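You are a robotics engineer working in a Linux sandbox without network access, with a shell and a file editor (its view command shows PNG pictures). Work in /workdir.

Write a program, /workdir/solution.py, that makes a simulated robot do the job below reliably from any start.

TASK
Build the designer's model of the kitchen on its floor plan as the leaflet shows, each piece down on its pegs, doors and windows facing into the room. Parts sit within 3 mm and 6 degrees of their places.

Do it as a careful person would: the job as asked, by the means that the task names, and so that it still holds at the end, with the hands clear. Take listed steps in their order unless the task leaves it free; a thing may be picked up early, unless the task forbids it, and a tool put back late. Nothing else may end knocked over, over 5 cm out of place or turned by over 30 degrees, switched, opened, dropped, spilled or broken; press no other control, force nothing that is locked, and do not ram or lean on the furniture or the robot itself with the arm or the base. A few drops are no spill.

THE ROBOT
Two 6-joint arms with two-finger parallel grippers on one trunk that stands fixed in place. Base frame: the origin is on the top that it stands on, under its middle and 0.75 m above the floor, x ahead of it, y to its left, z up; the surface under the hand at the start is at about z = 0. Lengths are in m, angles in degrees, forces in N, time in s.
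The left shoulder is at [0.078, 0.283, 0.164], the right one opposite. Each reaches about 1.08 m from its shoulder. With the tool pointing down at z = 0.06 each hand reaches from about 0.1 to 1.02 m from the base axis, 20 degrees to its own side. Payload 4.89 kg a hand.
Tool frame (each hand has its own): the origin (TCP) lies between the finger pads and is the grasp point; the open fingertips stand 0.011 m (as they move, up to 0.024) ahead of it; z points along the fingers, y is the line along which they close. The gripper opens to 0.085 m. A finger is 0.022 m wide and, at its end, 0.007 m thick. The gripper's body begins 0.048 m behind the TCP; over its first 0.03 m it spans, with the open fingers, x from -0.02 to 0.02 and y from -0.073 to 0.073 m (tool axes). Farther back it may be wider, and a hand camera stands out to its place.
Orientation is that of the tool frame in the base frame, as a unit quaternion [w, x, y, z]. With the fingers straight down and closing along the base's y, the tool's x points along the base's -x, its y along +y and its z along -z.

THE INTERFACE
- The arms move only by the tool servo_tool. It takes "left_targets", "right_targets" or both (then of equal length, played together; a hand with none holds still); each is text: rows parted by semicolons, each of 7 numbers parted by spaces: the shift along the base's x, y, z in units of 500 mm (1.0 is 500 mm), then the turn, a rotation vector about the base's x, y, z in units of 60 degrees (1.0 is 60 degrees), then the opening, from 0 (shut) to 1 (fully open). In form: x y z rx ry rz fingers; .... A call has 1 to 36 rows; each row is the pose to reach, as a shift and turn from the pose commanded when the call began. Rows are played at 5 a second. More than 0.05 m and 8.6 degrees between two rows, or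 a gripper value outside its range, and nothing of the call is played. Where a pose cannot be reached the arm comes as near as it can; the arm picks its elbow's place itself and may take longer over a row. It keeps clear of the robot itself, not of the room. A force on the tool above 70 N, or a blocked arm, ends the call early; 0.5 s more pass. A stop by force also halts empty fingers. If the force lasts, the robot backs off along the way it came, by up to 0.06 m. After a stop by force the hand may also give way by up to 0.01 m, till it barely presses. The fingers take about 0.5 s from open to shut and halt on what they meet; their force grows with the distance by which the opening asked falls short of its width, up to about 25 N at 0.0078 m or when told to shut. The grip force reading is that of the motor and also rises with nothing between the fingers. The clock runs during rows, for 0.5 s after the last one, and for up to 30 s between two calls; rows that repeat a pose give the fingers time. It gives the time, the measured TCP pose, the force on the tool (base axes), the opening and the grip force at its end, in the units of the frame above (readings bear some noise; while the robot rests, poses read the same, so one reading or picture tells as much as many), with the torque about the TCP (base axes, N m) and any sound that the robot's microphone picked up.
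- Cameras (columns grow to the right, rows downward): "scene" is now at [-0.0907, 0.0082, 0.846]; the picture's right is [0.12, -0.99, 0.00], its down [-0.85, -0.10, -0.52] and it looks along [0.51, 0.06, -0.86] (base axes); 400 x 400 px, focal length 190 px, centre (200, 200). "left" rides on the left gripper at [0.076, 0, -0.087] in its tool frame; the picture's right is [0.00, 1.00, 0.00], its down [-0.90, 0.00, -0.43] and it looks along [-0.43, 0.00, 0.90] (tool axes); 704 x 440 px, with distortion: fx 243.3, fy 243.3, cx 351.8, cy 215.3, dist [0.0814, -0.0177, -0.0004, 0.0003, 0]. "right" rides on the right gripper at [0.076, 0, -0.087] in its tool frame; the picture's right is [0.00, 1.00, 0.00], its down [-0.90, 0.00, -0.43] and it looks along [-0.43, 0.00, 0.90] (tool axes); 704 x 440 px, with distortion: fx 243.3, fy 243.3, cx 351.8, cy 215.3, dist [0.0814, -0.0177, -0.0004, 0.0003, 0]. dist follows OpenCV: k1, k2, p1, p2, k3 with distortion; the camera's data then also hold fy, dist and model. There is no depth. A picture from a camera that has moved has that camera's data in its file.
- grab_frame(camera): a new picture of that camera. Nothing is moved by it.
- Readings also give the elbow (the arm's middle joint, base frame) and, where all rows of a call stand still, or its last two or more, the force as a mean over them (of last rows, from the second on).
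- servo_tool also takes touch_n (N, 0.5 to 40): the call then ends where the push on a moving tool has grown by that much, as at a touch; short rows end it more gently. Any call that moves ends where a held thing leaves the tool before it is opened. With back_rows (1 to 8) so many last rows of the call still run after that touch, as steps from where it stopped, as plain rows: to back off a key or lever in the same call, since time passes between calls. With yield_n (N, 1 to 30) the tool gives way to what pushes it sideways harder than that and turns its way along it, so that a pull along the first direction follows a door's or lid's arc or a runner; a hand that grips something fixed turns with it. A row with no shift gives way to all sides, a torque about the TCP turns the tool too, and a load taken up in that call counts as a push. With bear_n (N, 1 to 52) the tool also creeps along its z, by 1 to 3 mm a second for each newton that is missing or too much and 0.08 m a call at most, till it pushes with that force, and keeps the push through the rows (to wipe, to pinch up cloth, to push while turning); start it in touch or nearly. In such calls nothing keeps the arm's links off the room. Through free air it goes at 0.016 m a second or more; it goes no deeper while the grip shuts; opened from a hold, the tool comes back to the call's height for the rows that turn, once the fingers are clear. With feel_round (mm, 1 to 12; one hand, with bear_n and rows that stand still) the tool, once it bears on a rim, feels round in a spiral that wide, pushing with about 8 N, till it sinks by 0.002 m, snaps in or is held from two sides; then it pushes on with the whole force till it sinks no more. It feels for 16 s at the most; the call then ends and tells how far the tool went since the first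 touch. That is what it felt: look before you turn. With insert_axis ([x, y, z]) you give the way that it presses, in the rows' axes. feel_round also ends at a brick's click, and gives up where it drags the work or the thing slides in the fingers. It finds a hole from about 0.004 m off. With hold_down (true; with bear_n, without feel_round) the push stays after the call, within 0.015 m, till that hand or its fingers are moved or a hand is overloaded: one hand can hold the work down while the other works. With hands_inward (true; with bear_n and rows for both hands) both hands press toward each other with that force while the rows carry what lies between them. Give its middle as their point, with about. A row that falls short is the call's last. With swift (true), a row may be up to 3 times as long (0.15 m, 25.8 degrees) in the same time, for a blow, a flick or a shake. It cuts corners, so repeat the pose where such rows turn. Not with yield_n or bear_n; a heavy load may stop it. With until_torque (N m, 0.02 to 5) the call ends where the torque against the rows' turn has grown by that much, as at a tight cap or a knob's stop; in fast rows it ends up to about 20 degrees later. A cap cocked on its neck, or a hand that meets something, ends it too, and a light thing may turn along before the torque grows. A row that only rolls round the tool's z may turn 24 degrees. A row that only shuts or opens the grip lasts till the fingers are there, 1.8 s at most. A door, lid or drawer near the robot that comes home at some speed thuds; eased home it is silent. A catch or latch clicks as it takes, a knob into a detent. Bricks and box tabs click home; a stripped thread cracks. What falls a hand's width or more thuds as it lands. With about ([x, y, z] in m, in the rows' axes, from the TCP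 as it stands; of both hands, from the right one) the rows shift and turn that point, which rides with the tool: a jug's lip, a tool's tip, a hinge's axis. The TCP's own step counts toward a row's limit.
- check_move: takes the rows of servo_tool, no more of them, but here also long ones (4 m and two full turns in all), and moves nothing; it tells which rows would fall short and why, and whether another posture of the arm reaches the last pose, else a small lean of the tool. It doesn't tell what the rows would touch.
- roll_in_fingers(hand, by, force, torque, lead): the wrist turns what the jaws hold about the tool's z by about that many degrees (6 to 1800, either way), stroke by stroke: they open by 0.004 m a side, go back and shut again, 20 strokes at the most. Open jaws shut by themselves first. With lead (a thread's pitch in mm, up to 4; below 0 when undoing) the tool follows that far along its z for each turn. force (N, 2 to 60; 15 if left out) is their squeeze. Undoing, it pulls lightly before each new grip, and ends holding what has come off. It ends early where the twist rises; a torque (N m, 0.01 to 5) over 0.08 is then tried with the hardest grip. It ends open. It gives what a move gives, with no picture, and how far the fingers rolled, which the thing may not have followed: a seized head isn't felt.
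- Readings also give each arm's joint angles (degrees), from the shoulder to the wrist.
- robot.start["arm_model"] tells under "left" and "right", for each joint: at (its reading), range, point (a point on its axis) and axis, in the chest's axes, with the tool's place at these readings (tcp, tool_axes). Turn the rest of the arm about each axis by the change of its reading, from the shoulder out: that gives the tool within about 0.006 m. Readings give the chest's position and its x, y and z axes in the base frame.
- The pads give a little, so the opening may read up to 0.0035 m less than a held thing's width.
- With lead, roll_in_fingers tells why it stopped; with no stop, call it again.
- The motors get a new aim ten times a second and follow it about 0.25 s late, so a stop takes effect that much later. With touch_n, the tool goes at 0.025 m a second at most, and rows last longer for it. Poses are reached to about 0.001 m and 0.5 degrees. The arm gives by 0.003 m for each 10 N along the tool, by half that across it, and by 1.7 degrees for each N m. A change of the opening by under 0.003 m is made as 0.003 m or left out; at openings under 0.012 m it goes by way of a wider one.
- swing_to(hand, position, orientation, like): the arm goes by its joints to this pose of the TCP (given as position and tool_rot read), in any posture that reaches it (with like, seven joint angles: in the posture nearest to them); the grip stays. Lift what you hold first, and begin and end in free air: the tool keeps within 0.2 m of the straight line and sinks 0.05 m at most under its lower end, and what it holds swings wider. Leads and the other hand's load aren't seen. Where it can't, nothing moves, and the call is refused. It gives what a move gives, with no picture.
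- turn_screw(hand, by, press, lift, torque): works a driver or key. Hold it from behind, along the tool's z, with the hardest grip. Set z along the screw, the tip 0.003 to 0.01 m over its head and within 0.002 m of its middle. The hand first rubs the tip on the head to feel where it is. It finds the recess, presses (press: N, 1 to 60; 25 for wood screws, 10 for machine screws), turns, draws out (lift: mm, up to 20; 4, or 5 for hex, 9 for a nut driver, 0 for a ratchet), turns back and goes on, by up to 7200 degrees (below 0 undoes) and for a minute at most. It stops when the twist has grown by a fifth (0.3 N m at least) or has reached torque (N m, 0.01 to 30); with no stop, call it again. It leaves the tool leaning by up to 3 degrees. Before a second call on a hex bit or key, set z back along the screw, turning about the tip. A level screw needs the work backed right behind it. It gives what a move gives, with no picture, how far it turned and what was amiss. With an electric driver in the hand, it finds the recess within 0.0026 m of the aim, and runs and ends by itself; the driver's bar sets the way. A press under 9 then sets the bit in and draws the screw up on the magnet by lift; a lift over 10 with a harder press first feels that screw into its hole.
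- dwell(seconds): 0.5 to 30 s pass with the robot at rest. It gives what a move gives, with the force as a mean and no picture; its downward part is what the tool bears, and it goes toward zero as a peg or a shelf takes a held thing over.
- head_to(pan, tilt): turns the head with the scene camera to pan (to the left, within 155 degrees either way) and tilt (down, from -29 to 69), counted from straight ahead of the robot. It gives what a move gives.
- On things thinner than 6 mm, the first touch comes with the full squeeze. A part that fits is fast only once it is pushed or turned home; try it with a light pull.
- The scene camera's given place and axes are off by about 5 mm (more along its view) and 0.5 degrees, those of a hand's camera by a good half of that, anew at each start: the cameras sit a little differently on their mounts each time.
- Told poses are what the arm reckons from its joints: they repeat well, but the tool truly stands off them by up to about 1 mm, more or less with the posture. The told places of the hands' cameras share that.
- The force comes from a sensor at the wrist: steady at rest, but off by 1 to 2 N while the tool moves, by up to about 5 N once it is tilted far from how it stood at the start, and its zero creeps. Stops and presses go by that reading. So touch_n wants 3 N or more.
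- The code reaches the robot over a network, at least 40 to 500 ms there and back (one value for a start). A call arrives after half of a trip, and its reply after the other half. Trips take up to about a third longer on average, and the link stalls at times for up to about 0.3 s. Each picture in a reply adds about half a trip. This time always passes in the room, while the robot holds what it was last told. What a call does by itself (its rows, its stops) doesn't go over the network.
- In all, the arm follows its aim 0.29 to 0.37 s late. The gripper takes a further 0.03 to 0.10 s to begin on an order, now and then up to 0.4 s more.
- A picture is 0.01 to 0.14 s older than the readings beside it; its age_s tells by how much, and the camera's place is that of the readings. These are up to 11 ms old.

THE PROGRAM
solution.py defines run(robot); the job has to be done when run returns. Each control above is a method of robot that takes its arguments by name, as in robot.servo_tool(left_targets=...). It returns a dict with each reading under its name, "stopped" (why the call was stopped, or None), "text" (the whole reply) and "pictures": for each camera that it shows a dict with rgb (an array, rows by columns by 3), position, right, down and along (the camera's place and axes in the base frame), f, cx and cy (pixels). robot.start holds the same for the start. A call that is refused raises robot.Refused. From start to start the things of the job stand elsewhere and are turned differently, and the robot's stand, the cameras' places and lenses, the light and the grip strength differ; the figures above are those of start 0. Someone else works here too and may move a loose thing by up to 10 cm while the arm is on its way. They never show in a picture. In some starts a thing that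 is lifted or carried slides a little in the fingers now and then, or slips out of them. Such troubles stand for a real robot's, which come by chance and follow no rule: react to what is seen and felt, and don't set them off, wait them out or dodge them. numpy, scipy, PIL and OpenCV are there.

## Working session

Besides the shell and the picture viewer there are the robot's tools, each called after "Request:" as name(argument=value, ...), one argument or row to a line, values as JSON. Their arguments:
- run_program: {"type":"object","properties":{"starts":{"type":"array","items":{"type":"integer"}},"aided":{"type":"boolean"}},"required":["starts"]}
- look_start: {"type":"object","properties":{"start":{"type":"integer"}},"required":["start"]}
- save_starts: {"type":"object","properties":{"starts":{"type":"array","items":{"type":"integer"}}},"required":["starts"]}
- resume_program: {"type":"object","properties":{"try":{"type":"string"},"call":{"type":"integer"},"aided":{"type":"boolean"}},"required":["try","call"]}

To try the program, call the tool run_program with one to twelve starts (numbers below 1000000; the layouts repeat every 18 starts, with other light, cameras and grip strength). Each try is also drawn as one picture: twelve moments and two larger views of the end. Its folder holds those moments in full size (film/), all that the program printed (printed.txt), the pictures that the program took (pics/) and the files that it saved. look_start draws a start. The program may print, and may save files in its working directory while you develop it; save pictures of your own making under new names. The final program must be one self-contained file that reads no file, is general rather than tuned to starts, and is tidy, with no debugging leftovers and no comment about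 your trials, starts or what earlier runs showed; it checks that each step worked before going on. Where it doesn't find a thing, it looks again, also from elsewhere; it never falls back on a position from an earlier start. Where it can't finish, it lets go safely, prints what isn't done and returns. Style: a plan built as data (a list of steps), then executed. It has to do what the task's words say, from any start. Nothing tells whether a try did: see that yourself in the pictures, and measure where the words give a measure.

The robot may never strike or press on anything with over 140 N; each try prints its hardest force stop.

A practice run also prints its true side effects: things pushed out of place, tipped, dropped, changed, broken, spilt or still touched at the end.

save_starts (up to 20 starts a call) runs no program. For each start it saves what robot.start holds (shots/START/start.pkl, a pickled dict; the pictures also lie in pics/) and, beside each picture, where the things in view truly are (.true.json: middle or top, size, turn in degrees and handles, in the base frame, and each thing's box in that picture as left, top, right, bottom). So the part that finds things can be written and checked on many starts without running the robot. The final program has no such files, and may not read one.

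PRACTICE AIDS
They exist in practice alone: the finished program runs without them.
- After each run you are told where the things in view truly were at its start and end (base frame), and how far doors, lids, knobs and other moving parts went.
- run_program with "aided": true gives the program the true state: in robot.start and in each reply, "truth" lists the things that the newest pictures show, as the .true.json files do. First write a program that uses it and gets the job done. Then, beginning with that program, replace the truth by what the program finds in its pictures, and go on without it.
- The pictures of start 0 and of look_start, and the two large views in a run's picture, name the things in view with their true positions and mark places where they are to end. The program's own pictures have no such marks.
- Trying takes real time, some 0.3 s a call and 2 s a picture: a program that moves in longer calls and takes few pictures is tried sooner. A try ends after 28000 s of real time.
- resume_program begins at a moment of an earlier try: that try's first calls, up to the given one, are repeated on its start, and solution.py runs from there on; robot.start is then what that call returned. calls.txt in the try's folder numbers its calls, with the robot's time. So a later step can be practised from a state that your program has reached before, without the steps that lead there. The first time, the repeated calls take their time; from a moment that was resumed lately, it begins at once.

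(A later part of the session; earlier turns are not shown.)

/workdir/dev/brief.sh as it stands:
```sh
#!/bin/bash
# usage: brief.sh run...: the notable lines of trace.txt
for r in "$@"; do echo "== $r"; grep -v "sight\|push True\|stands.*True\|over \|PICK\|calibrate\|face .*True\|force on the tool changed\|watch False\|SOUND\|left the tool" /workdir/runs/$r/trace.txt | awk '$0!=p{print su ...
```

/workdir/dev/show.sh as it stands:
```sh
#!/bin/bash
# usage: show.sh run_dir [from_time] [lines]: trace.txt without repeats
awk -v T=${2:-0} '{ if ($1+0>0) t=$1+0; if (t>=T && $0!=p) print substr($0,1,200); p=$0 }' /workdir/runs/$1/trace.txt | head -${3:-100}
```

Request:
run_program(
  starts=[10,24,13,14,15,16],
  aided=true,
)

```text
start 10: the program ran to its end; ended at 2985 s after 1018 calls; force stops 0; side effects: none; picture: runs/030_start10/film.png
truly, at the start (base frame, m): model floor middle [0.353, -0.059, 0.013], turned -85.0 degrees; model drawer chest middle [0.299, -0.329, 0.028], turned 1.0 degrees; model beadboard niche middle [0.52, -0.499, 0.017], turned -130.0 degrees; model china cupboard middle [0.421, -0.359, 0.024], turned -108.0 degrees; model pantry middle [0.476, -0.391, 0.066], turned 11.0 degrees; model pantry middle [0.178, -0.314, 0.066], turned 2.0 degrees; model crown molding middle [0.225, -0.345, 0.006], turned -91.0 degrees; model fridge middle [0.535, 0.263, 0.052], turned 42.0 degrees; model fridge cupboard middle [0.655, 0.26, 0.016], turned 28.0 degrees; model island base middle [0.334, 0.232, 0.025], turned 180.0 degrees; model island top middle [0.242, 0.239, 0.005], turned -4.0 degrees; model sink unit middle [0.459, 0.226, 0.024], turned 174.0 degrees; model sink counter middle [0.399, 0.243, 0.012],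 turned 178.0 degrees; model hutch wall middle [0.349, 0.408, 0.078], turned -7.0 degrees; model arch middle [0.343, 0.358, 0.078], turned -7.0 degrees; model patio door wall middle [0.332, -0.485, 0.071], turned -91.0 degrees
truly, at the end (base frame, m): model floor middle [0.353, -0.059, 0.013], turned -85.0 degrees; model drawer chest middle [0.457, -0.139, 0.048], turned -85.0 degrees; model beadboard niche middle [0.464, -0.139, 0.087], turned -85.0 degrees; model china cupboard middle [0.462, -0.139, 0.121], turned -85.0 degrees; model pantry middle [0.461, -0.194, 0.086], turned -85.0 degrees; model pantry middle [0.452, -0.085, 0.086], turned -85.0 degrees; model crown molding middle [0.457, -0.139, 0.151], turned 95.0 degrees; model fridge middle [0.444, -0.045, 0.072], turned -85.0 degrees; model fridge cupboard middle [0.444, -0.045, 0.134], turned -85.0 degrees; model island base middle [0.296, -0.03, 0.045], turned -85.0 degrees; model island top middle [0.296, -0.03, 0.068], turned 95.0 degrees; model sink counter middle [0.29, 0.077, 0.073], turned -85.0 degrees; model pedal bin middle [0.403, 0.086, 0.032], turned -156.0 degrees; model hutch wall middle [0.478, -0.107, 0.09], turned 95.0 degrees; model arch middle [0.462, 0.065, 0.09], turned -85.0 degrees; model patio door wall middle [0.362, -0.224, 0.083], turned -85.0 degrees
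Trouble: the left arm fell short.
Trouble: the left arm fell short.
Trouble: the left arm fell short.
Trouble: the left arm fell short.
Trouble: the left arm fell short.
Trouble: the left arm fell short.
Trouble: the left arm fell short.
Trouble: the left arm fell short.
Trouble: the left arm fell short.
Trouble: the left arm fell short.
Trouble: the left arm fell short.
Trouble: the left arm fell short.
The kitchen is built.

start 24: the program ran to its end; ended at 1896 s after 921 calls; force stops 0; side effects: none; picture: runs/030_start24/film.png
truly, at the start (base frame, m): model floor middle [0.365, 0.004, 0.013], turned -93.0 degrees; model drawer chest middle [0.291, -0.238, 0.028], turned -106.0 degrees; model beadboard niche middle [0.357, -0.264, 0.017], turned -100.0 degrees; model china cupboard middle [0.409, -0.267, 0.024], turned -76.0 degrees; model pantry middle [0.572, -0.27, 0.066], turned 86.0 degrees; model pantry middle [0.583, -0.385, 0.066], turned -154.0 degrees; model crown molding middle [0.11, -0.263, 0.006], turned -154.0 degrees; model fridge middle [0.551, 0.284, 0.052], turned -21.0 degrees; model fridge cupboard middle [0.654, 0.351, 0.016], turned -152.0 degrees; model island base middle [0.334, 0.301, 0.025], turned -176.0 degrees; model island top middle [0.222, 0.318, 0.005], turned 91.0 degrees; model sink unit middle [0.472, 0.279, 0.024], turned 176.0 degrees; model sink counter middle [0.414, 0.312, 0.012], turned 178.0 degrees; model microwave middle [0.425, -0.344, 0.009], turned 178.0 degrees; model pedal bin middle [0.384, -0.341, 0.012], turned -32.0 degrees; model hutch wall middle [0.378, 0.472, 0.078], turned -1.0 degrees
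truly, at the end (base frame, m): model floor middle [0.365, 0.004, 0.013], turned -93.0 degrees; model drawer chest middle [0.456, -0.09, 0.048], turned -93.0 degrees; model beadboard niche middle [0.464, -0.09, 0.087], turned -93.0 degrees; model china cupboard middle [0.462, -0.091, 0.121], turned -93.0 degrees; model pantry middle [0.458, -0.036, 0.086], turned -93.0 degrees; model pantry middle [0.454, -0.144, 0.086], turned -93.0 degrees; model crown molding middle [0.456, -0.09, 0.151], turned -93.0 degrees; model fridge middle [0.456, 0.005, 0.072], turned -93.0 degrees; model fridge cupboard middle [0.456, 0.006, 0.134], turned -93.0 degrees; model island base middle [0.311, 0.039, 0.045], turned -93.0 degrees; model island top middle [0.311, 0.039, 0.068], turned -93.0 degrees; model sink unit middle [0.32, 0.147, 0.044], turned -93.0 degrees; model sink counter middle [0.321, 0.147, 0.073], turned -93.0 degrees; model microwave middle [0.369, 0.146, 0.08], turned -93.0 degrees; model pedal bin middle [0.433, 0.14, 0.032], turned 56.0 degrees; model hutch wall middle [0.481, -0.061, 0.09], turned 88.0 degrees
The kitchen is built.

start 13: the program ran to its end; ended at 4507 s after 1700 calls; force stops 0; side effects: none; picture: runs/030_start13/film.png
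truly, at the start (base frame, m): model floor middle [0.349, -0.057, 0.013], turned -89.0 degrees; model drawer chest middle [0.29, -0.321, 0.028], turned -103.0 degrees; model beadboard niche middle [0.357, -0.306, 0.017], turned -84.0 degrees; model china cupboard middle [0.445, -0.305, 0.024], turned 164.0 degrees; model pantry middle [0.323, -0.4, 0.066], turned 124.0 degrees; model pantry middle [0.668, -0.367, 0.066], turned 93.0 degrees; model fridge middle [0.573, 0.33, 0.052], turned -55.0 degrees; model fridge cupboard middle [0.558, 0.24, 0.016], turned 118.0 degrees; model island base middle [0.33, 0.244, 0.025], turned 175.0 degrees; model island top middle [0.167, 0.238, 0.005], turned 13.0 degrees; model sink unit middle [0.46, 0.23, 0.024], turned 179.0 degrees; model sink counter middle [0.399, 0.218, 0.012], turned 177.0 degrees; model hutch wall middle [0.373, 0.41, 0.078], turned -11.0 degrees; model arch middle [0.363, 0.361, 0.078], turned -11.0 degrees; model patio door wall middle [0.441, -0.507, 0.071], turned -96.0 degrees; model window wall middle [0.435, -0.556, 0.063], turned -96.0 degrees
truly, at the end (base frame, m): model floor middle [0.349, -0.057, 0.013], turned -89.0 degrees; model drawer chest middle [0.447, -0.145, 0.048], turned -89.0 degrees; model beadboard niche middle [0.493, -0.179, 0.024], turned -83.0 degrees; model china cupboard middle [0.528, -0.125, 0.011], turned -82.0 degrees; model pantry middle [0.519, -0.091, 0.046], turned -92.0 degrees; model pantry middle [0.494, -0.284, 0.017], turned 82.0 degrees; model crown molding middle [0.558, -0.15, 0.046], turned -123.0 degrees; model fridge middle [0.493, -0.048, 0.047], turned -87.0 degrees; model fridge cupboard middle [0.555, -0.044, 0.051], turned -87.0 degrees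; model island base middle [0.294, -0.026, 0.045], turned -88.0 degrees; model island top middle [0.293, -0.026, 0.068], turned -88.0 degrees; model sink unit middle [0.295, 0.083, 0.044], turned -89.0 degrees; model sink counter middle [0.295, 0.083, 0.073], turned -89.0 degrees; model pedal bin middle [0.408, 0.084, 0.032], turned 2.0 degrees; model hutch wall middle [0.675, 0.35, 0.07], turned -150.0 degrees; model arch middle [0.364, 0.361, 0.078], turned -11.0 degrees
Trouble: the drawer chest isn't where it was.
Trouble: the fridge has left the fingers.
Trouble: what the microwave goes on seems to have moved.
Trouble: the left arm was stopped in row 25 (left hand): the force on the tool changed by as much as was asked; the commanded pose now lies on the row's line, as far along as the tool got.
The crown molding isn't down on its pegs.
The china cupboard isn't down on its pegs.
Trouble: the left arm fell short.
Trouble: the crown molding isn't where it was.
Trouble: the china cupboard isn't where it was.
Trouble: the right arm fell short.
Trouble: the left arm fell short.
Stopped: too long.
Not in place: china cupboard, crown molding, hutch wall, arch, patio door wall, window wall.

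start 14: the program ran to its end; ended at 4510 s after 1527 calls; force stops 0; side effects: none; picture: runs/030_start14/film.png
truly, at the start (base frame, m): model floor middle [0.361, 0.057, 0.013], turned -94.0 degrees; model drawer chest middle [0.335, -0.201, 0.028], turned -33.0 degrees; model beadboard niche middle [0.604, -0.3, 0.017], turned -13.0 degrees; model china cupboard middle [0.414, -0.221, 0.024], turned -102.0 degrees; model pantry middle [0.155, -0.311, 0.066], turned 130.0 degrees; model pantry middle [0.619, -0.228, 0.066], turned -97.0 degrees; model crown molding middle [0.223, -0.243, 0.006], turned 103.0 degrees; model fridge middle [0.561, 0.416, 0.052], turned 87.0 degrees; model fridge cupboard middle [0.588, 0.348, 0.016], turned 177.0 degrees; model island base middle [0.32, 0.33, 0.025], turned -178.0 degrees; model sink unit middle [0.467, 0.378, 0.024], turned -173.0 degrees; model sink counter middle [0.388, 0.334, 0.012], turned -175.0 degrees; model microwave middle [0.439, -0.3, 0.009], turned 18.0 degrees; model hutch wall middle [0.261, 0.509, 0.078], turned 10.0 degrees; model patio door wall middle [0.372, -0.393, 0.071], turned -94.0 degrees; model window wall middle [0.369, -0.443, 0.063], turned -94.0 degrees
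truly, at the end (base frame, m): model floor middle [0.361, 0.057, 0.013], turned -94.0 degrees; model drawer chest middle [0.45, -0.038, 0.048], turned -94.0 degrees; model beadboard niche middle [0.458, -0.039, 0.087], turned -94.0 degrees; model china cupboard middle [0.456, -0.039, 0.121], turned -94.0 degrees; model pantry middle [0.516, -0.095, 0.031], turned -87.0 degrees; model pantry middle [0.529, -0.004, 0.028], turned -109.0 degrees; model crown molding middle [0.593, -0.081, 0.017], turned 87.0 degrees; model fridge middle [0.452, 0.057, 0.072], turned -94.0 degrees; model fridge cupboard middle [0.452, 0.057, 0.134], turned -94.0 degrees; model island base middle [0.308, 0.094, 0.045], turned -94.0 degrees; model island top middle [0.308, 0.094, 0.068], turned 86.0 degrees; model sink unit middle [0.319, 0.201, 0.044], turned -94.0 degrees; model sink counter middle [0.319, 0.201, 0.073], turned -94.0 degrees; model pedal bin middle [0.431, 0.193, 0.032], turned -135.0 degrees; model hutch wall middle [0.651, -0.326, 0.07], turned 120.0 degrees; model arch middle [0.27, 0.459, 0.078], turned 10.0 degrees
Trouble: the left arm was stopped in row 23 (left hand): the force on the tool changed by as much as was asked; the commanded pose now lies on the row's line, as far along as the tool got.
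The crown molding isn't down on its pegs.
Trouble: the right arm fell short.
Trouble: the right arm fell short.
Stopped: too long.
Not in place: crown molding, hutch wall, arch, patio door wall, window wall.

start 15: the program ran to its end; ended at 1921 s after 843 calls; force stops 0; side effects: none; picture: runs/030_start15/film.png
truly, at the start (base frame, m): model floor middle [0.357, 0.027, 0.013], turned -92.0 degrees; model drawer chest middle [0.39, -0.489, 0.028], turned 173.0 degrees; model beadboard niche middle [0.381, -0.241, 0.017], turned -6.0 degrees; model china cupboard middle [0.303, -0.25, 0.024], turned 104.0 degrees; model pantry middle [0.596, -0.227, 0.066], turned -94.0 degrees; model pantry middle [0.222, -0.209, 0.066], turned 169.0 degrees; model crown molding middle [0.143, -0.3, 0.006], turned 7.0 degrees; model fridge middle [0.557, 0.325, 0.052], turned 130.0 degrees; model fridge cupboard middle [0.484, 0.454, 0.016], turned 87.0 degrees; model island base middle [0.324, 0.299, 0.025], turned -175.0 degrees; model island top middle [0.222, 0.338, 0.005], turned 0.0 degrees; model sink unit middle [0.466, 0.326, 0.024], turned -175.0 degrees; model sink counter middle [0.39, 0.332, 0.012], turned -178.0 degrees; model microwave middle [0.657, -0.375, 0.009], turned -51.0 degrees; model hutch wall middle [0.289, 0.493, 0.078], turned 0.0 degrees; model arch middle [0.289, 0.443, 0.078], turned 0.0 degrees
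truly, at the end (base frame, m): model floor middle [0.357, 0.027, 0.013], turned -92.0 degrees; model drawer chest middle [0.45, -0.066, 0.048], turned -92.0 degrees; model beadboard niche middle [0.457, -0.067, 0.087], turned -92.0 degrees; model china cupboard middle [0.455, -0.066, 0.121], turned -92.0 degrees; model pantry middle [0.447, -0.12, 0.086], turned -92.0 degrees; model pantry middle [0.452, -0.012, 0.086], turned -92.0 degrees; model crown molding middle [0.449, -0.066, 0.151], turned -92.0 degrees; model fridge middle [0.448, 0.03, 0.072], turned -92.0 degrees; model fridge cupboard middle [0.448, 0.03, 0.134], turned -92.0 degrees; model island base middle [0.304, 0.062, 0.045], turned -92.0 degrees; model island top middle [0.304, 0.062, 0.068], turned 88.0 degrees; model sink unit middle [0.312, 0.169, 0.044], turned -92.0 degrees; model sink counter middle [0.311, 0.169, 0.073], turned -92.0 degrees; model microwave middle [0.36, 0.17, 0.08], turned -92.0 degrees; model pedal bin middle [0.424, 0.165, 0.032], turned -10.0 degrees; model hutch wall middle [0.474, -0.037, 0.09], turned 88.0 degrees
The kitchen is built.

start 16: the program ran to its end; ended at 1974 s after 871 calls; force stops 0; side effects: none; picture: runs/030_start16/film.png
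truly, at the start (base frame, m): model floor middle [0.369, 0.036, 0.013], turned -91.0 degrees; model drawer chest middle [0.026, -0.217, 0.028], turned 140.0 degrees; model beadboard niche middle [0.366, -0.204, 0.017], turned -88.0 degrees; model china cupboard middle [0.405, -0.211, 0.024], turned -93.0 degrees; model pantry middle [0.551, -0.358, 0.066], turned -49.0 degrees; model pantry middle [0.224, -0.256, 0.066], turned -69.0 degrees; model crown molding middle [0.166, -0.199, 0.006], turned 175.0 degrees; model fridge middle [0.556, 0.45, 0.052], turned 107.0 degrees; model fridge cupboard middle [0.641, 0.332, 0.016], turned -98.0 degrees; model island base middle [0.32, 0.303, 0.025], turned -179.0 degrees; model sink unit middle [0.472, 0.303, 0.024], turned -175.0 degrees; model sink counter middle [0.405, 0.338, 0.012], turned -180.0 degrees; model microwave middle [0.466, -0.234, 0.009], turned -20.0 degrees; model hutch wall middle [0.326, 0.507, 0.078], turned -3.0 degrees; model arch middle [0.324, 0.457, 0.078], turned -3.0 degrees; model patio door wall middle [0.341, -0.37, 0.071], turned -70.0 degrees
truly, at the end (base frame, m): model floor middle [0.369, 0.036, 0.013], turned -91.0 degrees; model drawer chest middle [0.462, -0.056, 0.048], turned -91.0 degrees; model beadboard niche middle [0.469, -0.056, 0.087], turned -91.0 degrees; model china cupboard middle [0.467, -0.055, 0.121], turned -91.0 degrees; model pantry middle [0.46, -0.11, 0.086], turned -91.0 degrees; model pantry middle [0.463, -0.001, 0.086], turned -91.0 degrees; model crown molding middle [0.461, -0.055, 0.151], turned -91.0 degrees; model fridge middle [0.46, 0.04, 0.072], turned -91.0 degrees; model fridge cupboard middle [0.459, 0.04, 0.134], turned -91.0 degrees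; model island base middle [0.314, 0.07, 0.045], turned -91.0 degrees; model island top middle [0.314, 0.071, 0.068], turned 89.0 degrees; model sink unit middle [0.321, 0.178, 0.044], turned -91.0 degrees; model sink counter middle [0.32, 0.178, 0.073], turned -92.0 degrees; model microwave middle [0.368, 0.179, 0.08], turned -91.0 degrees; model pedal bin middle [0.434, 0.175, 0.032], turned -152.0 degrees; model hutch wall middle [0.486, -0.026, 0.09], turned 89.0 degrees
The kitchen is built.
```

```bash
cd /workdir; for s in 13 14; do t=$(grep -m1 "PICK hutch" runs/030_start$s/trace.txt | awk '{print $1}'); dev/show.sh 030_start$s $t 14 | cut -c1-180; echo; done; N=30 dev/brief.sh 030_start10
```

```text
 1759   stands microwave True 0.84/0.85/56 [-0.2,-0.0,0.0][-0.1,-0.1,0.2] looks 0 true [0.7,0.7,0.5] 1
 1759 PICK hutch wall left [0.37,0.41,0.08] w12 o28 contact [-103.0,0.0,125.0] lean 0 merit -1.06
 1790   over 0.79 true-est [-0.0,-0.1,-0.0] 180
 1812   sight* 0.85 0.65 0.39/0.34/110 SLID 0.97/0.97/104 at [-31.5,7.8,134.7][-0.4,10.1,-0.2] slid [1.4,-0.2,-1.5][-0.2,10.2,-0.2] sd0.6 true [-0.9,10.4,-19.1] 180
 1823 STOPPED stopped in row 25 (left hand): the force on the tool changed by as much as was asked; the commanded pose now lies on the
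 1823 Trouble: the left arm was stopped in row 25 (left hand): the force on the tool changed by as much as was asked; the commanded pose now lies on the row's line, as far along as
 1833   set down [0.68,0.35,0.0]
 1855 STOPPED stopped in row 14 (left hand): the force on the tool changed by as much as was asked; the commanded pose now lies on the
 1858   suspects ['crown molding', 'beadboard niche']
 1884   stands crown molding False 0.39/0.36/455 [-0.9,-0.3,-0.0][-0.5,1.0,0.3] looks 3 true [112.3,-5.8,-105.0] -34
 1884 The crown molding isn't down on its pegs.
 1901   stands china cupboard False 0.32/0.39/383 [-0.4,0.2,0.8][-0.5,-0.4,0.1] looks 3 true [76.8,19.1,-109.5] 7
 1901 The china cupboard isn't down on its pegs.
 1904   stands beadboard niche True 0.75/0.80/120 [-0.0,0.4,1.0][-0.5,0.0,-0.0] looks 1 true [39.8,-34.9,-62.5] 6

 1692   stands microwave True 0.70/0.72/46 [-0.0,-0.2,-0.4][0.1,-0.0,0.0] looks 0 true [0.2,0.1,0.5] -0
 1692 PICK hutch wall left [0.26,0.51,0.08] w12 o28 contact [103.0,0.0,125.0] lean 0 merit -1.06
 1723   over 0.82 true-est [0.0,0.8,0.0] 0
 1745   sight* 0.80 0.65 0.35/0.34/102 SLID 0.84/0.89/108 at [-18.7,8.7,144.8][-0.1,4.3,0.0] slid [-0.0,-0.2,-0.8][0.1,-4.1,-0.1] sd0.9 true [0.1,2.8,-6.5] -0
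 1753 STOPPED stopped in row 23 (left hand): the force on the tool changed by as much as was asked; the commanded pose now lies on the
 1753 Trouble: the left arm was stopped in row 23 (left hand): the force on the tool changed by as much as was asked; the commanded pose now lies on the row's line, as far along as
 1763   set down [0.65,-0.32,0.0]
 1779 STOPPED stopped in row 15 (left hand): the force on the tool changed by as much as was asked; the commanded pose now lies on the
 1783   suspects ['crown molding']
 1811   stands crown molding False 0.29/0.31/477 [-0.2,-0.0,-0.5][-0.5,0.1,-0.0] looks 3 true [112.4,-7.1,-42.0] -177
 1811 The crown molding isn't down on its pegs.
 1821 examine hutch wall True 0.82 -> 0.90 [0.65,-0.33,0.07] true-est [-0.1,-0.6,0.0] -0
 1835 detect [0.43,0.87,-0.55,-0.11] missing ['crown molding'] [('patio', 93, '[0.372,-0.392,0.07]', '[0.0,0.0,1.0]'), ('hutch', 90, '[0.651,-0.326,0.07]', '[0.0,0.0,1.0]'), ('crow
 1856 examine crown molding False 0.55 -> 0.27 [0.8,-0.42,0.01] true-est [-233.4,376.7,95.2] 89

== 030_start10
  161 survey [0.354,-0.059] -84.9 missing ['microwave'] []
  214 Trouble: the left arm fell short.
  227 Trouble: the left arm fell short.
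  252 Trouble: the left arm fell short.
  277 Trouble: the left arm fell short.
  299 Trouble: the left arm fell short.
  299 examine microwave False 0.58 -> 0.57 [-0.08,0.07,0.01] true-est None
  299 detect [-0.2,0.8,-0.66,0.66] missing ['microwave'] [('fridg', 86, '[0.656,0.26,0.016]', '[0.0,0.0,1.0]'), ('sink ', 86, '[0.459,0.226,
  332 Trouble: the left arm fell short.
  336 Trouble: the left arm fell short.
  340 Trouble: the left arm fell short.
  344 Trouble: the left arm fell short.
  348 Trouble: the left arm fell short.
  348 examine microwave False 0.61 -> 0.58 [0.44,-0.08,0.03] true-est None
  356 Trouble: the left arm fell short.
  360 Trouble: the left arm fell short.
  386 examine microwave False 0.58 -> 0.38 [-0.08,-0.05,0.01] true-est None
  386 detect [-0.2,0.8,-0.66,0.66] missing ['microwave'] [('fridg', 86, '[0.656,0.26,0.016]', '[0.0,0.0,1.0]'), ('sink ', 86, '[0.459,0.226,
  614   set down [0.55,-0.5,0.0]
  661 examine beadboard niche True 0.92 -> 0.92 [0.55,-0.5,0.01] true-est [-0.1,0.3,0.5] -0
  661 detect [-0.2,0.8,-0.66,0.66] missing ['microwave'] [('sink ', 88, '[0.459,0.226,0.021]', '[0.0,0.0,1.0]'), ('beadb', 91, '[0.551,-0.5,
 1286   set down [0.4,-0.37,0.0]
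 1324 examine knee wall True 0.90 -> 0.96 [0.4,-0.38,0.03] true-est None
 1324 detect [-0.2,0.8,-0.66,0.66] missing ['microwave'] [('sink ', 88, '[0.459,0.226,0.021]', '[0.0,0.0,1.0]'), ('knee ', 95, '[0.4,-0.375,
 1352 examine microwave False 0.55 -> 0.38 [0.28,-0.2,0.04] true-est None
 1955 detect [-0.2,0.8,-0.66,0.66] missing [] [('hutch', 92, '[0.349,0.408,0.078]', '[0.0,0.0,1.0]'), ('micro', 68, '[0.229,0.448,0.014]', '
 2000 examine microwave False 0.69 -> 0.13 [0.23,0.45,0.01] true-est None
 2060 detect [-0.25,0.19,-0.56,-0.12] missing ['microwave'] [('patio', 71, '[0.332,-0.485,0.07]', '[0.0,0.0,1.0]'), ('hutch', 92, '[0.349,0.
 2093 detect [-0.25,0.19,-0.56,-0.12] missing ['microwave'] [('patio', 71, '[0.332,-0.485,0.07]', '[0.0,0.0,1.0]'), ('hutch', 92, '[0.349,0.
 2129 detect [-0.25,0.19,-0.36,0.08] missing ['microwave'] [('patio', 71, '[0.332,-0.485,0.07]', '[0.0,0.0,1.0]'), ('hutch', 92, '[0.349,0.4
```

```bash
cd /workdir && ls runs | tail -12 && wc -l dev/m_*.py && cat dev/m_hand.py
```

```text
027_start18
027_start19
027_start21
027_start22
027_start24
028_start22
030_start10
030_start13
030_start14
030_start15
030_start16
030_start24
   134 dev/m_arm.py
    71 dev/m_base.py
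   114 dev/m_body.py
   157 dev/m_detect.py
   101 dev/m_face.py
   153 dev/m_find.py
    75 dev/m_floor.py
   156 dev/m_grip.py
   263 dev/m_hand.py
   148 dev/m_kit.py
    74 dev/m_move.py
   158 dev/m_plan.py
   223 dev/m_site.py
    94 dev/m_solid.py
   335 dev/m_view.py
   170 dev/m_work.py
  2426 total


# ----------------------------------------------------------------------------
# Taking pieces and putting them down
# ----------------------------------------------------------------------------

FIRST_LIFT, OVER_PEGS, MOST_TIP = 12 * MM, 8 * MM, 12
# The heights over its place at which a load must meet less than one force, and by which it must meet the other.
FREE_HEIGHTS, BLOCKED = np.array([4.6, 3.6, 2.5]) * MM, 3.3
HOME_HEIGHTS, BORNE = np.array([-1.2, -2.4, -3.6]) * MM, 1.6
# Where the pushes aim beside the place, in mm; before each group the load is looked at anew from higher up.
NUDGES = (((0, 0), (0, 0), (1.1, 0), (-1.1, 0), (0, 1.1), (0, -1.1)),
          ((0, 0), (1.2, 1.2), (-1.2, -1.2), (1.2, -1.2), (-1.2, 1.2)),
          ((0, 0), (2.4, 0), (-2.4, 0), (0, 2.4), (0, -2.4)))


@dataclass(eq=False)
class Load:
    """A piece in a hand."""
    piece: Piece
    transfer: Transfer
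    hold: np.ndarray         # the piece's pose in the tool's frame

    @property
    def across(self):
        """The axis of the piece along which the fingers close."""
        return np.eye(3)[np.abs(self.hold[1, :3]).argmax()]

    def fit(self, views, tool, others):
        """Fit the piece as it was held, unless the views show it clearly better slid or tipped in the fingers."""
        grip, loose = self.transfer.grip, np.r_[1 - self.across, self.across] > 0
        change = pose(-grip.contact) @ grip.tool @ self.hold @ pose(grip.contact)

        def fit_from(slide, doubt, radii):
            slide = slide + loose * np.r_[change[:3, 3], rotvec_of(change)]
            start = nudged(tool @ inv(grip.tool) @ pose(grip.contact), slide) @ pose(-grip.contact)
            doubts = np.where(loose, doubt, np.repeat([0.7, 0.4], 3)) * np.repeat([MM, 1], 3)
            return fit_pose(self.piece.kind.outline, views, start, doubts, radii, others, grip.contact)

        best = fit_from(np.zeros(6), 1.5, (3, 2, 1.5, 1.5))
        slides = np.diag(np.repeat([5 * MM, 6], 3))[loose]
        swings = np.outer(range(-60, 61, 8), slides[-1] / 6)
        for good, starts in (0.87, (np.zeros(6), *slides, *-slides)), (0.6, (*swings, *2 * slides, *-2 * slides)):
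            if best.even_share < good:
                slid = max((fit_from(start, 4, (7, 4, 2.5, 1.5, 1.5)) for start in starts), key=lambda fit: fit.merit)
                best = slid if slid.merit > best.merit + 0.16 / len(views) else best
        return best

    def reverse(self):
        """Count the piece as held the other way round."""
        half_turn, grip = flat_pose(0, 0, 0, 180), self.transfer.grip
        self.transfer.grip = replace(grip, tool=half_turn @ grip.tool, contact=apply(half_turn, grip.contact))
        self.hold, self.piece.faced = self.hold @ half_turn, True


def is_seated(kind, frame, place):
    """Whether a piece at a pose has its holes down over the pegs of a place."""
    misses = apply(frame, kind.hole_points) - apply(place, kind.hole_points)
    return np.linalg.norm(misses[:, :2], axis=1).max() < 4 * MM and np.abs(misses[:, 2]).max() < 3.3 * MM


class Handler(Finder):
    def __init__(self, robot):
        super().__init__(robot)
        self.shunned = []        # the grips that have failed: the arm, the tool's pose and how far to keep from it
        self.restaged = []       # the pieces that have been moved to a better place

    def plan(self, piece, grips, goals, focus):
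        """The best transfer of a piece to one of the goals for which the arms find their ways, or None."""
        things, shunned = self.site.things(piece), list(self.shunned)

        @functools.lru_cache(maxsize=None)
        def may_park(arm, number):
            return self.waiting_pose(arm, arm.other.parks[number]) is not None

        for transfer in itertools.islice(transfers(piece, grips, goals, self.arms, may_park, things, focus, shunned), 12):
            arm, grip, tool = transfer.arm, transfer.grip, transfer.tool_at(piece)
            laden = Room(arm, things, transfer.park, piece.kind.solid.at(inv(grip.tool)), grip.width)
            laden.allow(shifted(tool, FIRST_LIFT * Z), True)
            if (self.gets_to(arm, self.room(arm).above(tool), transfer.park)
                    and laden.way(shifted(tool, FIRST_LIFT * Z), laden.above(transfer.goal @ grip.tool)) is not None):
                return transfer
            shunned.append((arm, tool, 0.02))
        return None

    def approach(self, piece, transfer):
        """Bring the open hand over a piece, and see on the way that it is still there."""
        arm, site = transfer.arm, self.site
        self.make_way(arm, transfer.park)
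        arm.opening, room = transfer.opening, self.room(arm)
        hover = room.above(transfer.tool_at(piece))
        high = shifted(hover, (SAFE_HEIGHT - hover[2, 3]) * Z)
        if high[2, 3] > hover[2, 3] + 0.03 and room.passable(hover, high):
            self.go(arm, high)
            site.note(arm.look())
            arm.move(self.room(arm).above(transfer.tool_at(piece)))
        else:
            self.go(arm, hover)
        site.note(arm.look())
        arm.line_up(transfer.tool_at(piece), 0.2)

    def pick(self, piece, transfer):
        self.approach(piece, transfer)
        arm, grip, site, tool = transfer.arm, transfer.grip, self.site, transfer.tool_at(piece)
        if not hand_fits(tool, (grip.width, transfer.opening), site.things(piece)) or arm.falls_short(tool):
            self.shunned.append((arm, tool, 7 * MM))
            raise Trouble(f"the fingers don't get to the {piece.kind.name}")
        try:
            arm.creep(tool, 0.025)
            arm.set_opening(0)
            if not -4.5 * MM < arm.width - grip.width < 2 * MM:
                site.phantoms += [replace(piece)] if arm.width < 2 * MM else []
                arm.set_opening(transfer.opening)
                raise Trouble(f"the grip on the {piece.kind.name} is amiss")
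        except Trouble:
            self.shunned.append((arm, tool, 0.02))
            site.doubt(piece)
            raise
        site.take(piece)
        arm.load = Load(piece, transfer, inv(grip.tool))
        arm.move(shifted(arm.aim, FIRST_LIFT * Z), 0.1)

    def station(self, arm, goal):
        """A tool pose that holds the load near its goal, yet well clear of all things."""
        room, tool = self.room(arm), goal @ inv(arm.load.hold)
        asides = sorted(itertools.product((0, -9 * MM, 9 * MM), repeat=2), key=np.linalg.norm)
        for rise, (x, y) in itertools.product(np.arange(16 * MM, 0.2, 4 * MM), asides):
            trial = shifted(tool, self.site.floor[:3, :3] @ (x, y, rise))
            if room.clear(trial, 4 * MM, 9 * MM):
                return trial
        raise Trouble(f"there is no room for the {arm.load.piece.kind.name}")

    def watch(self, arm, goal, earlier):
        """Bring the other hand's camera to where it sees the load, best broadside, away from the eyes of earlier looks.

        Returns whether it got there.
        """
        other, load, home = arm.other, arm.load, goal @ inv(arm.load.hold)
        rooms = [self.room(other, tool) for tool in (home, shifted(arm.aim, 0.04 * Z))]
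        distances = np.array([0.13, 0.17, 0.22, 0.28]) + load.piece.kind.half.max() / 2
        blockers = self.site.sights() + arm.body(home)[0]
        for normal, eyes in (load.across, earlier), (np.cross(load.across, Z), [*earlier, apply(home, CAMERA_AT)]):
            points, normals = face_points(load.piece.kind, shifted(goal, OVER_PEGS * Z), (normal, -normal))
            vantages = self.room(other).vantages(points, normals, blockers, distances, eyes, squareness=3)
            for tool in itertools.islice((tool for tool in vantages if all(room.clear(tool) for room in rooms)), 12):
                if self.way(other, tool) is not None:
                    self.go(other, tool)
                    earlier.append(apply(tool, CAMERA_AT))
                    return True
        return False

    def sight_load(self, arm, watched):
        """Where the load is beside the model, by its hand's camera and, if watched, by the other's."""
        load, kind, site, views = arm.load, arm.load.piece.kind, self.site, [arm.look()]
        tool = site.register(views[0], arm.cargo.at(arm.tool), True) @ arm.tool
        if watched:
            views.append(arm.other.look())
            site.register(views[-1], arm.cargo.at(arm.tool), False)
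        fit = load.fit(views, tool, site.sights())
        if fit.count and fit.share < 0.4:
            raise Trouble(f"the {kind.name} doesn't show in the hand")
        load.hold, shown = inv(tool) @ fit.pose, Piece(kind, fit.pose)
        if np.linalg.norm(rotvec_of(load.transfer.grip.tool @ load.hold)) > MOST_TIP:
            raise Trouble(f"the {kind.name} has tipped in the fingers")
        face_piece(shown, views, site.sights())
        if shown.faced and shown.pose[:3, 0] @ fit.pose[:3, 0] < 0:
            load.reverse()
            raise Trouble(f"the {kind.name} is held the wrong way round")
        return fit.pose

    def push(self, arm, home):
        """Push the load down, feeling the way; returns whether it went over the pegs and is borne below them."""
        free = arm.force[2]

        def force_at(height):
            end = shifted(home, height * Z)
            if arm.play(arm.between(arm.aim, end, MM, 1) + [end] * 2):
                raise Trouble(f"the {arm.side} arm was stopped over the pegs")
            return arm.force[2] - free

        return (all(force_at(height) < BLOCKED for height in FREE_HEIGHTS)
                and any(force_at(height) > BORNE for height in HOME_HEIGHTS))

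    def seat(self, arm, step):
        """Bring the load over its pegs and push it down on them."""
        site, kind, watched, eyes = self.site, step.kind, False, []
        place = step.pose @ flat_pose(0, 0, 0, 30 * round(yaw_of(inv(site.floor) @ arm.load.transfer.goal) / 30))

        def home(nudge=(0, 0)):
            seen = self.sight_load(arm, watched)
            if any(step.rests_on(suspect) for suspect in site.suspects):
                raise Trouble(f"what the {kind.name} goes on seems to have moved")
            return site.floor @ pose(np.r_[nudge, 0] * MM) @ place @ inv(seen) @ arm.tool

        for nudges in NUDGES:
            self.rise(arm)
            station = self.station(arm, site.floor @ place)
            self.go(arm, self.room(arm).above(station))
            watched = self.watch(arm, site.floor @ place, eyes) or watched
            if arm.aim[2, 3] > station[2, 3] + 0.02:
                self.sight_load(arm, watched)
                station = self.station(arm, site.floor @ place)
                arm.line_up(station, 0.2)
                arm.creep(station, 0.025)
            over = shifted(home(), OVER_PEGS * Z)
            arm.line_up(over, 0.1)
            if arm.play(arm.between(arm.aim, over, 3 * MM, 1) + [over], touch_n=TOUCH):
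                continue
            for nudge in nudges:
                end = home(nudge)
                arm.line_up(end, 0.05)
                if self.push(arm, end) and is_seated(kind, self.sight_load(arm, watched), site.floor @ place):
                    return
                arm.move(shifted(end, (OVER_PEGS + MM) * Z), 0.1)
        raise Trouble(f"the {kind.name} doesn't go on its pegs")

    def let_go(self, arm):
        load, arm.load = arm.load, None
        arm.set_opening(load.transfer.release)

    def glance_at_load(self, arm):
        arm.load.hold = inv(arm.tool) @ arm.load.fit([arm.look()], arm.tool, self.site.sights()).pose

    def set_down(self, arm, goal):
        """Put the load down on the bare table."""
        piece = arm.load.piece
        self.go(arm, self.station(arm, goal))
        self.glance_at_load(arm)
        tool = goal @ inv(arm.load.hold)
        arm.line_up(tool, 0.2)
        arm.play(arm.between(arm.aim, shifted(tool, -6 * MM * Z), 1.5 * MM, 1), touch_n=3)
        self.let_go(arm)
        piece.pose, piece.level, piece.faced = goal, True, piece.faced and not piece.tumbled
        self.site.doubt(piece)
        self.rise(arm)

    def put_aside(self, arm):
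        """Put the load down on a bare place, with the same side up."""
        load, site = arm.load, self.site
        self.rise(arm)
        held = Piece(load.piece.kind, arm.tool @ load.hold)
        widths, room = (arm.width, load.transfer.release), self.room(arm)
        for goal in site.resting_places(held, held.attitude):
            tool = shifted(goal @ inv(load.hold), 6 * MM * Z)
            if hand_fits(tool, widths, room.things) and room.reaches(tool, SPARE_GAP) and self.way(arm, room.above(tool)) is not None:
                return self.set_down(arm, goal)
        raise Trouble(f"there is no place to put the {held.kind.name}")

    def restage(self, piece):
        """Move a piece to a bare place and, if it lies, tip it toward upright; returns whether that could be done."""
        grips = grips_for(piece.kind, tuple(piece.up))
        if piece.up[2] > 0:
            options = [(np.eye(3), grips), (np.eye(3), corner_grips(piece.kind))]
        else:
            options = [(attitude, grips) for attitude in tips_toward_upright(piece)]
        for attitude, grips in options:
            goals = self.site.resting_places(piece, attitude)
            transfer = goals and self.plan(piece, grips, goals, goals[0][:3, 3])
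            if transfer:
                self.pick(piece, transfer)
                self.set_down(transfer.arm, transfer.goal)
                return True
        return False
```

```bash
cd /workdir && cat dev/m_work.py dev/m_move.py
```

```text
# ----------------------------------------------------------------------------
# Carrying out the plan
# ----------------------------------------------------------------------------

TRIES, GOOD_GRIP = 14, 0.55


class Builder(Handler):
    def mend(self):
        """After a trouble: note what has dropped, empty the hands, lift them clear and find what has moved."""
        site = self.site
        for arm in self.arms:
            if arm.dropped:
                piece = Piece(arm.load.piece.kind, arm.tool @ arm.load.hold, tumbled=True)
                arm.load = None
                site.lose(piece)
            self.rise(arm)
        if self.holder:
            self.send_off(self.holder)
            self.put_aside(self.holder)
        if site.floor_lost:
            site.find_floor(self.look_over_plate())
        self.check([])
        if site.lost or not site.searched:
            self.find_pieces()

    @property
    def holder(self):
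        return next((arm for arm in self.arms if arm.load), None)

    def plan_step(self, piece, step):
        """The best transfer of an upright piece to a step's place, or None; and the merit of its grip."""
        goals = [self.site.floor @ step.pose @ flat_pose(0, 0, 0, yaw) for yaw in step.kind.free_turns]
        transfer = self.plan(piece, grips_for(step.kind, tuple(Z)), goals, self.site.floor[:3, 3])
        return transfer, transfer.grip.merit(step.kind, (piece.pose, transfer.goal)) if transfer else -np.inf

    def fetch(self, step):
        """Take the piece for a step, or first move it to where it can be gripped better, or another off the plate."""
        site, kind = self.site, step.kind
        for _ in range(2):
            if kind not in [piece.kind for piece in site.loose] or not all(piece.sure for piece in site.loose):
                self.find_pieces(kind)
        pieces = [piece for piece in site.loose if piece.kind is kind or site.on_plate(piece.middle)]
        if not any(piece.kind is kind for piece in pieces):
            raise GivingUp(f"the {kind.name} can't be found")
        piece = min(pieces, key=lambda piece: (piece.kind is kind, np.linalg.norm(piece.middle - site.floor[:3, 3])))
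        self.face(piece)
        transfer, merit = self.plan_step(piece, step) if piece.kind is kind and piece.up[2] > 0 else (None, 0)
        if transfer and (kind.racked or piece in self.restaged or piece.faced and (
                merit > GOOD_GRIP or merit > self.plan_step(Piece(kind, transfer.goal), step)[1] - 0.2)):
            self.pick(piece, transfer)
        elif self.restage(piece):
            self.restaged.append(piece)
        elif transfer:
            self.pick(piece, transfer)
        else:
            self.shunned = []
            site.doubt(piece)
            raise Trouble(f"the {piece.kind.name} can't be taken")

    def stands(self, step, views):
        """Whether a step's piece is down on its pegs, as far as views, and more of them if need be, can tell."""
        site, kind, views = self.site, step.kind, list(views)
        others = model_outline(tuple(done for done in site.built if done is not step)).solid.at(site.floor)
        place = site.floor @ step.pose
        points, normals = face_points(kind, place, (X, Y, Z, -X, -Y))
        for looks_left in 3, 2, 1, 0:
            fit = fit_pose(kind.outline, views, place, np.repeat([2 * MM, 1.5], 3), (5, 3, 2, 1.5), others, kind.middle)
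            if fit.merit > FAINT_SHARE and is_seated(kind, fit.pose, place):
                return True
            if looks_left and self.look_at(points, normals, NEAR_LOOKS, views, others + site.leaflet):
                site.register(views[-1], Boxes(), False)
        return fit.count < 25

    def check(self, views):
        """Open the suspected steps again whose pieces have left their places; what bears a piece hasn't."""
        site = self.site
        for step in site.built:
            site.suspects |= {step for suspect in site.suspects if step.rests_on(suspect)}
        for step in reversed(site.built):
            if step in site.suspects and not any(done.rests_on(step) for done in site.built) and not self.stands(step, views):
                print(f"The {step.kind.name} isn't down on its pegs.")
                site.built = tuple(done for done in site.built if done is not step)
                site.lose(Piece(step.kind, site.floor @ step.pose @ pose(PEG * MM * Z), tumbled=True))
                views = []
        site.suspects = set()

    def place(self, arm, step):
        """Seat the load, let go of it and see that it stays."""
        site = self.site
        self.seat(arm, step)
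        self.let_go(arm)
        site.built += (step,)
        site.suspects.add(step)
        self.shunned, self.restaged, arm.barred, arm.other.barred = [], [], [], []
        self.rise(arm)
        view = arm.look()
        site.register(view, Boxes(), True)
        self.check([view])

    def inspect(self):
        """Look the whole model over."""
        site, views = self.site, self.look_over_plate()
        for view in views:
            site.register(view, Boxes(), view is views[0])
        site.suspects = set(site.built)
        self.check(views)

    def ordered(self, plan):
        """The steps in the leaflet's order; of one number, those last whose pieces will stand in a shoulder's sweep."""
        def hinders(step):
            solid = step.kind.solid.at(self.site.floor @ step.pose)
            return solid.distances([arm.shoulder for arm in self.arms]).min() < SHOULDER_SWEEP

        return sorted(plan, key=lambda step: (step.number, hinders(step)))

    def advance(self, steps):
        """Mend what is amiss, then work on the first open step; returns whether the whole model stands."""
        self.mend()
        step = next((step for step in steps if step not in self.site.built), None)
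        if step is None:
            self.inspect()
            return len(self.site.built) == len(steps)
        self.fetch(step)
        if self.holder:
            self.place(self.holder, step)
        return False

    def carry_out(self, plan):
        steps, tries = self.ordered(plan), collections.Counter()
        while tries[len(self.site.built)] < TRIES:
            tries[len(self.site.built)] += 1
            try:
                if self.advance(steps):
                    return
            except (Trouble, self.robot.Refused) as trouble:
                print(f"Trouble: {trouble}.")
        raise GivingUp("the troubles can't be mended")

    def finish(self):
        """Put down what a hand still holds, and take both hands away."""
        for arm in self.arms:
            with contextlib.suppress(Trouble, self.robot.Refused):
                if arm.load and not arm.dropped:
                    self.put_aside(arm)
            with contextlib.suppress(Trouble, self.robot.Refused):
                if arm.load and not arm.dropped:
                    arm.play(arm.between(arm.aim, shifted(arm.aim, -arm.aim[2, 3] * Z), 3 * MM, 1), touch_n=3)
            with contextlib.suppress(Trouble, self.robot.Refused):
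                if arm.load:
                    self.let_go(arm)
                self.rise(arm)
        for arm in self.arms:
            with contextlib.suppress(Trouble, self.robot.Refused):
                self.send_off(arm)


def run(robot):
    builder = Builder(robot)
    try:
        builder.survey()
        builder.carry_out(PLAN)
    except Exception as reason:
        print(f"Stopped: {reason}.")
    if builder.site:
        builder.finish()
    undone = [step.kind.name for step in PLAN if not builder.site or step not in builder.site.built]
    print(f"Not in place: {', '.join(undone)}." if undone else "The kitchen is built.")


# ----------------------------------------------------------------------------
# Getting about with two arms
# ----------------------------------------------------------------------------

CARRY_PACE = 0.6


class Mover:
    def __init__(self, robot):
        self.robot, self.site = robot, None
        self.arms = right, left = Arm(robot, "right"), Arm(robot, "left")
        right.other, left.other = left, right

    def room(self, arm, other_tool=None):
        """An arm's room, with the other arm at a pose or as it stands."""
        things = self.site.things() + arm.other.cargo.at(arm.other.tool if other_tool is None else other_tool)
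        room = Room(arm, things, other_tool, arm.cargo, arm.width if arm.load else None)
        room.allow(arm.aim, other_tool is None)
        return room

    def way(self, arm, goal):
        """A low way for a load, or one above all pieces for an empty hand; or None."""
        return self.room(arm).way(arm.aim, goal, 0 if arm.load else SAFE_HEIGHT)

    def go(self, arm, goal):
        if np.allclose(arm.aim[:3, 3], goal[:3, 3], atol=MM) and np.allclose(arm.aim, goal, atol=0.01):
            return
        way = self.way(arm, goal)
        if way is None:
            raise Trouble(f"the {arm.side} arm finds no way")
        try:
            for corner in way:
                arm.move(corner, CARRY_PACE if arm.load else 1)
        except Trouble:
            arm.barred += [] if arm.load else [goal]
            raise

    def rise(self, arm):
        """Go straight up till the hand and its load are clear of all things."""
        end = self.room(arm).above(arm.aim)
        if end[2, 3] > arm.aim[2, 3]:
            arm.move(end, 0.2 if arm.load else 0.4)

    def waiting_pose(self, arm, park):
        """Where an arm can wait while the other one goes to a park: where it is, or at a park of its own; or None."""
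        other = arm.other
        if np.allclose(other.aim, park, atol=0.01) or self.way(other, park) is not None:
            return arm.aim
        return next((own for own in arm.parks if not arm.load and self.way(arm, own) is not None
                     and self.room(other, own).way(other.aim, park, SAFE_HEIGHT) is not None), None)

    def make_way(self, arm, park):
        """Send the other arm to a park; this one draws back first if it is in the way."""
        waiting = self.waiting_pose(arm, park)
        if waiting is None:
            raise Trouble(f"the {arm.other.side} arm can't make way")
        self.go(arm, waiting)
        self.go(arm.other, park)

    def gets_to(self, arm, goal, park):
        """Whether the other arm can go to a park, and this one's empty hand then to a goal."""
        waiting = self.waiting_pose(arm, park)
        return waiting is not None and self.room(arm, park).way(waiting, goal, SAFE_HEIGHT) is not None

    def parks(self, arm):
        """The parks that the other arm can go to."""
        return (park for park in arm.other.parks if self.waiting_pose(arm, park) is not None)

    def send_off(self, arm):
        """Send the other arm to the first park that it can go to."""
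        for park in itertools.islice(self.parks(arm), 1):
            self.make_way(arm, park)
```

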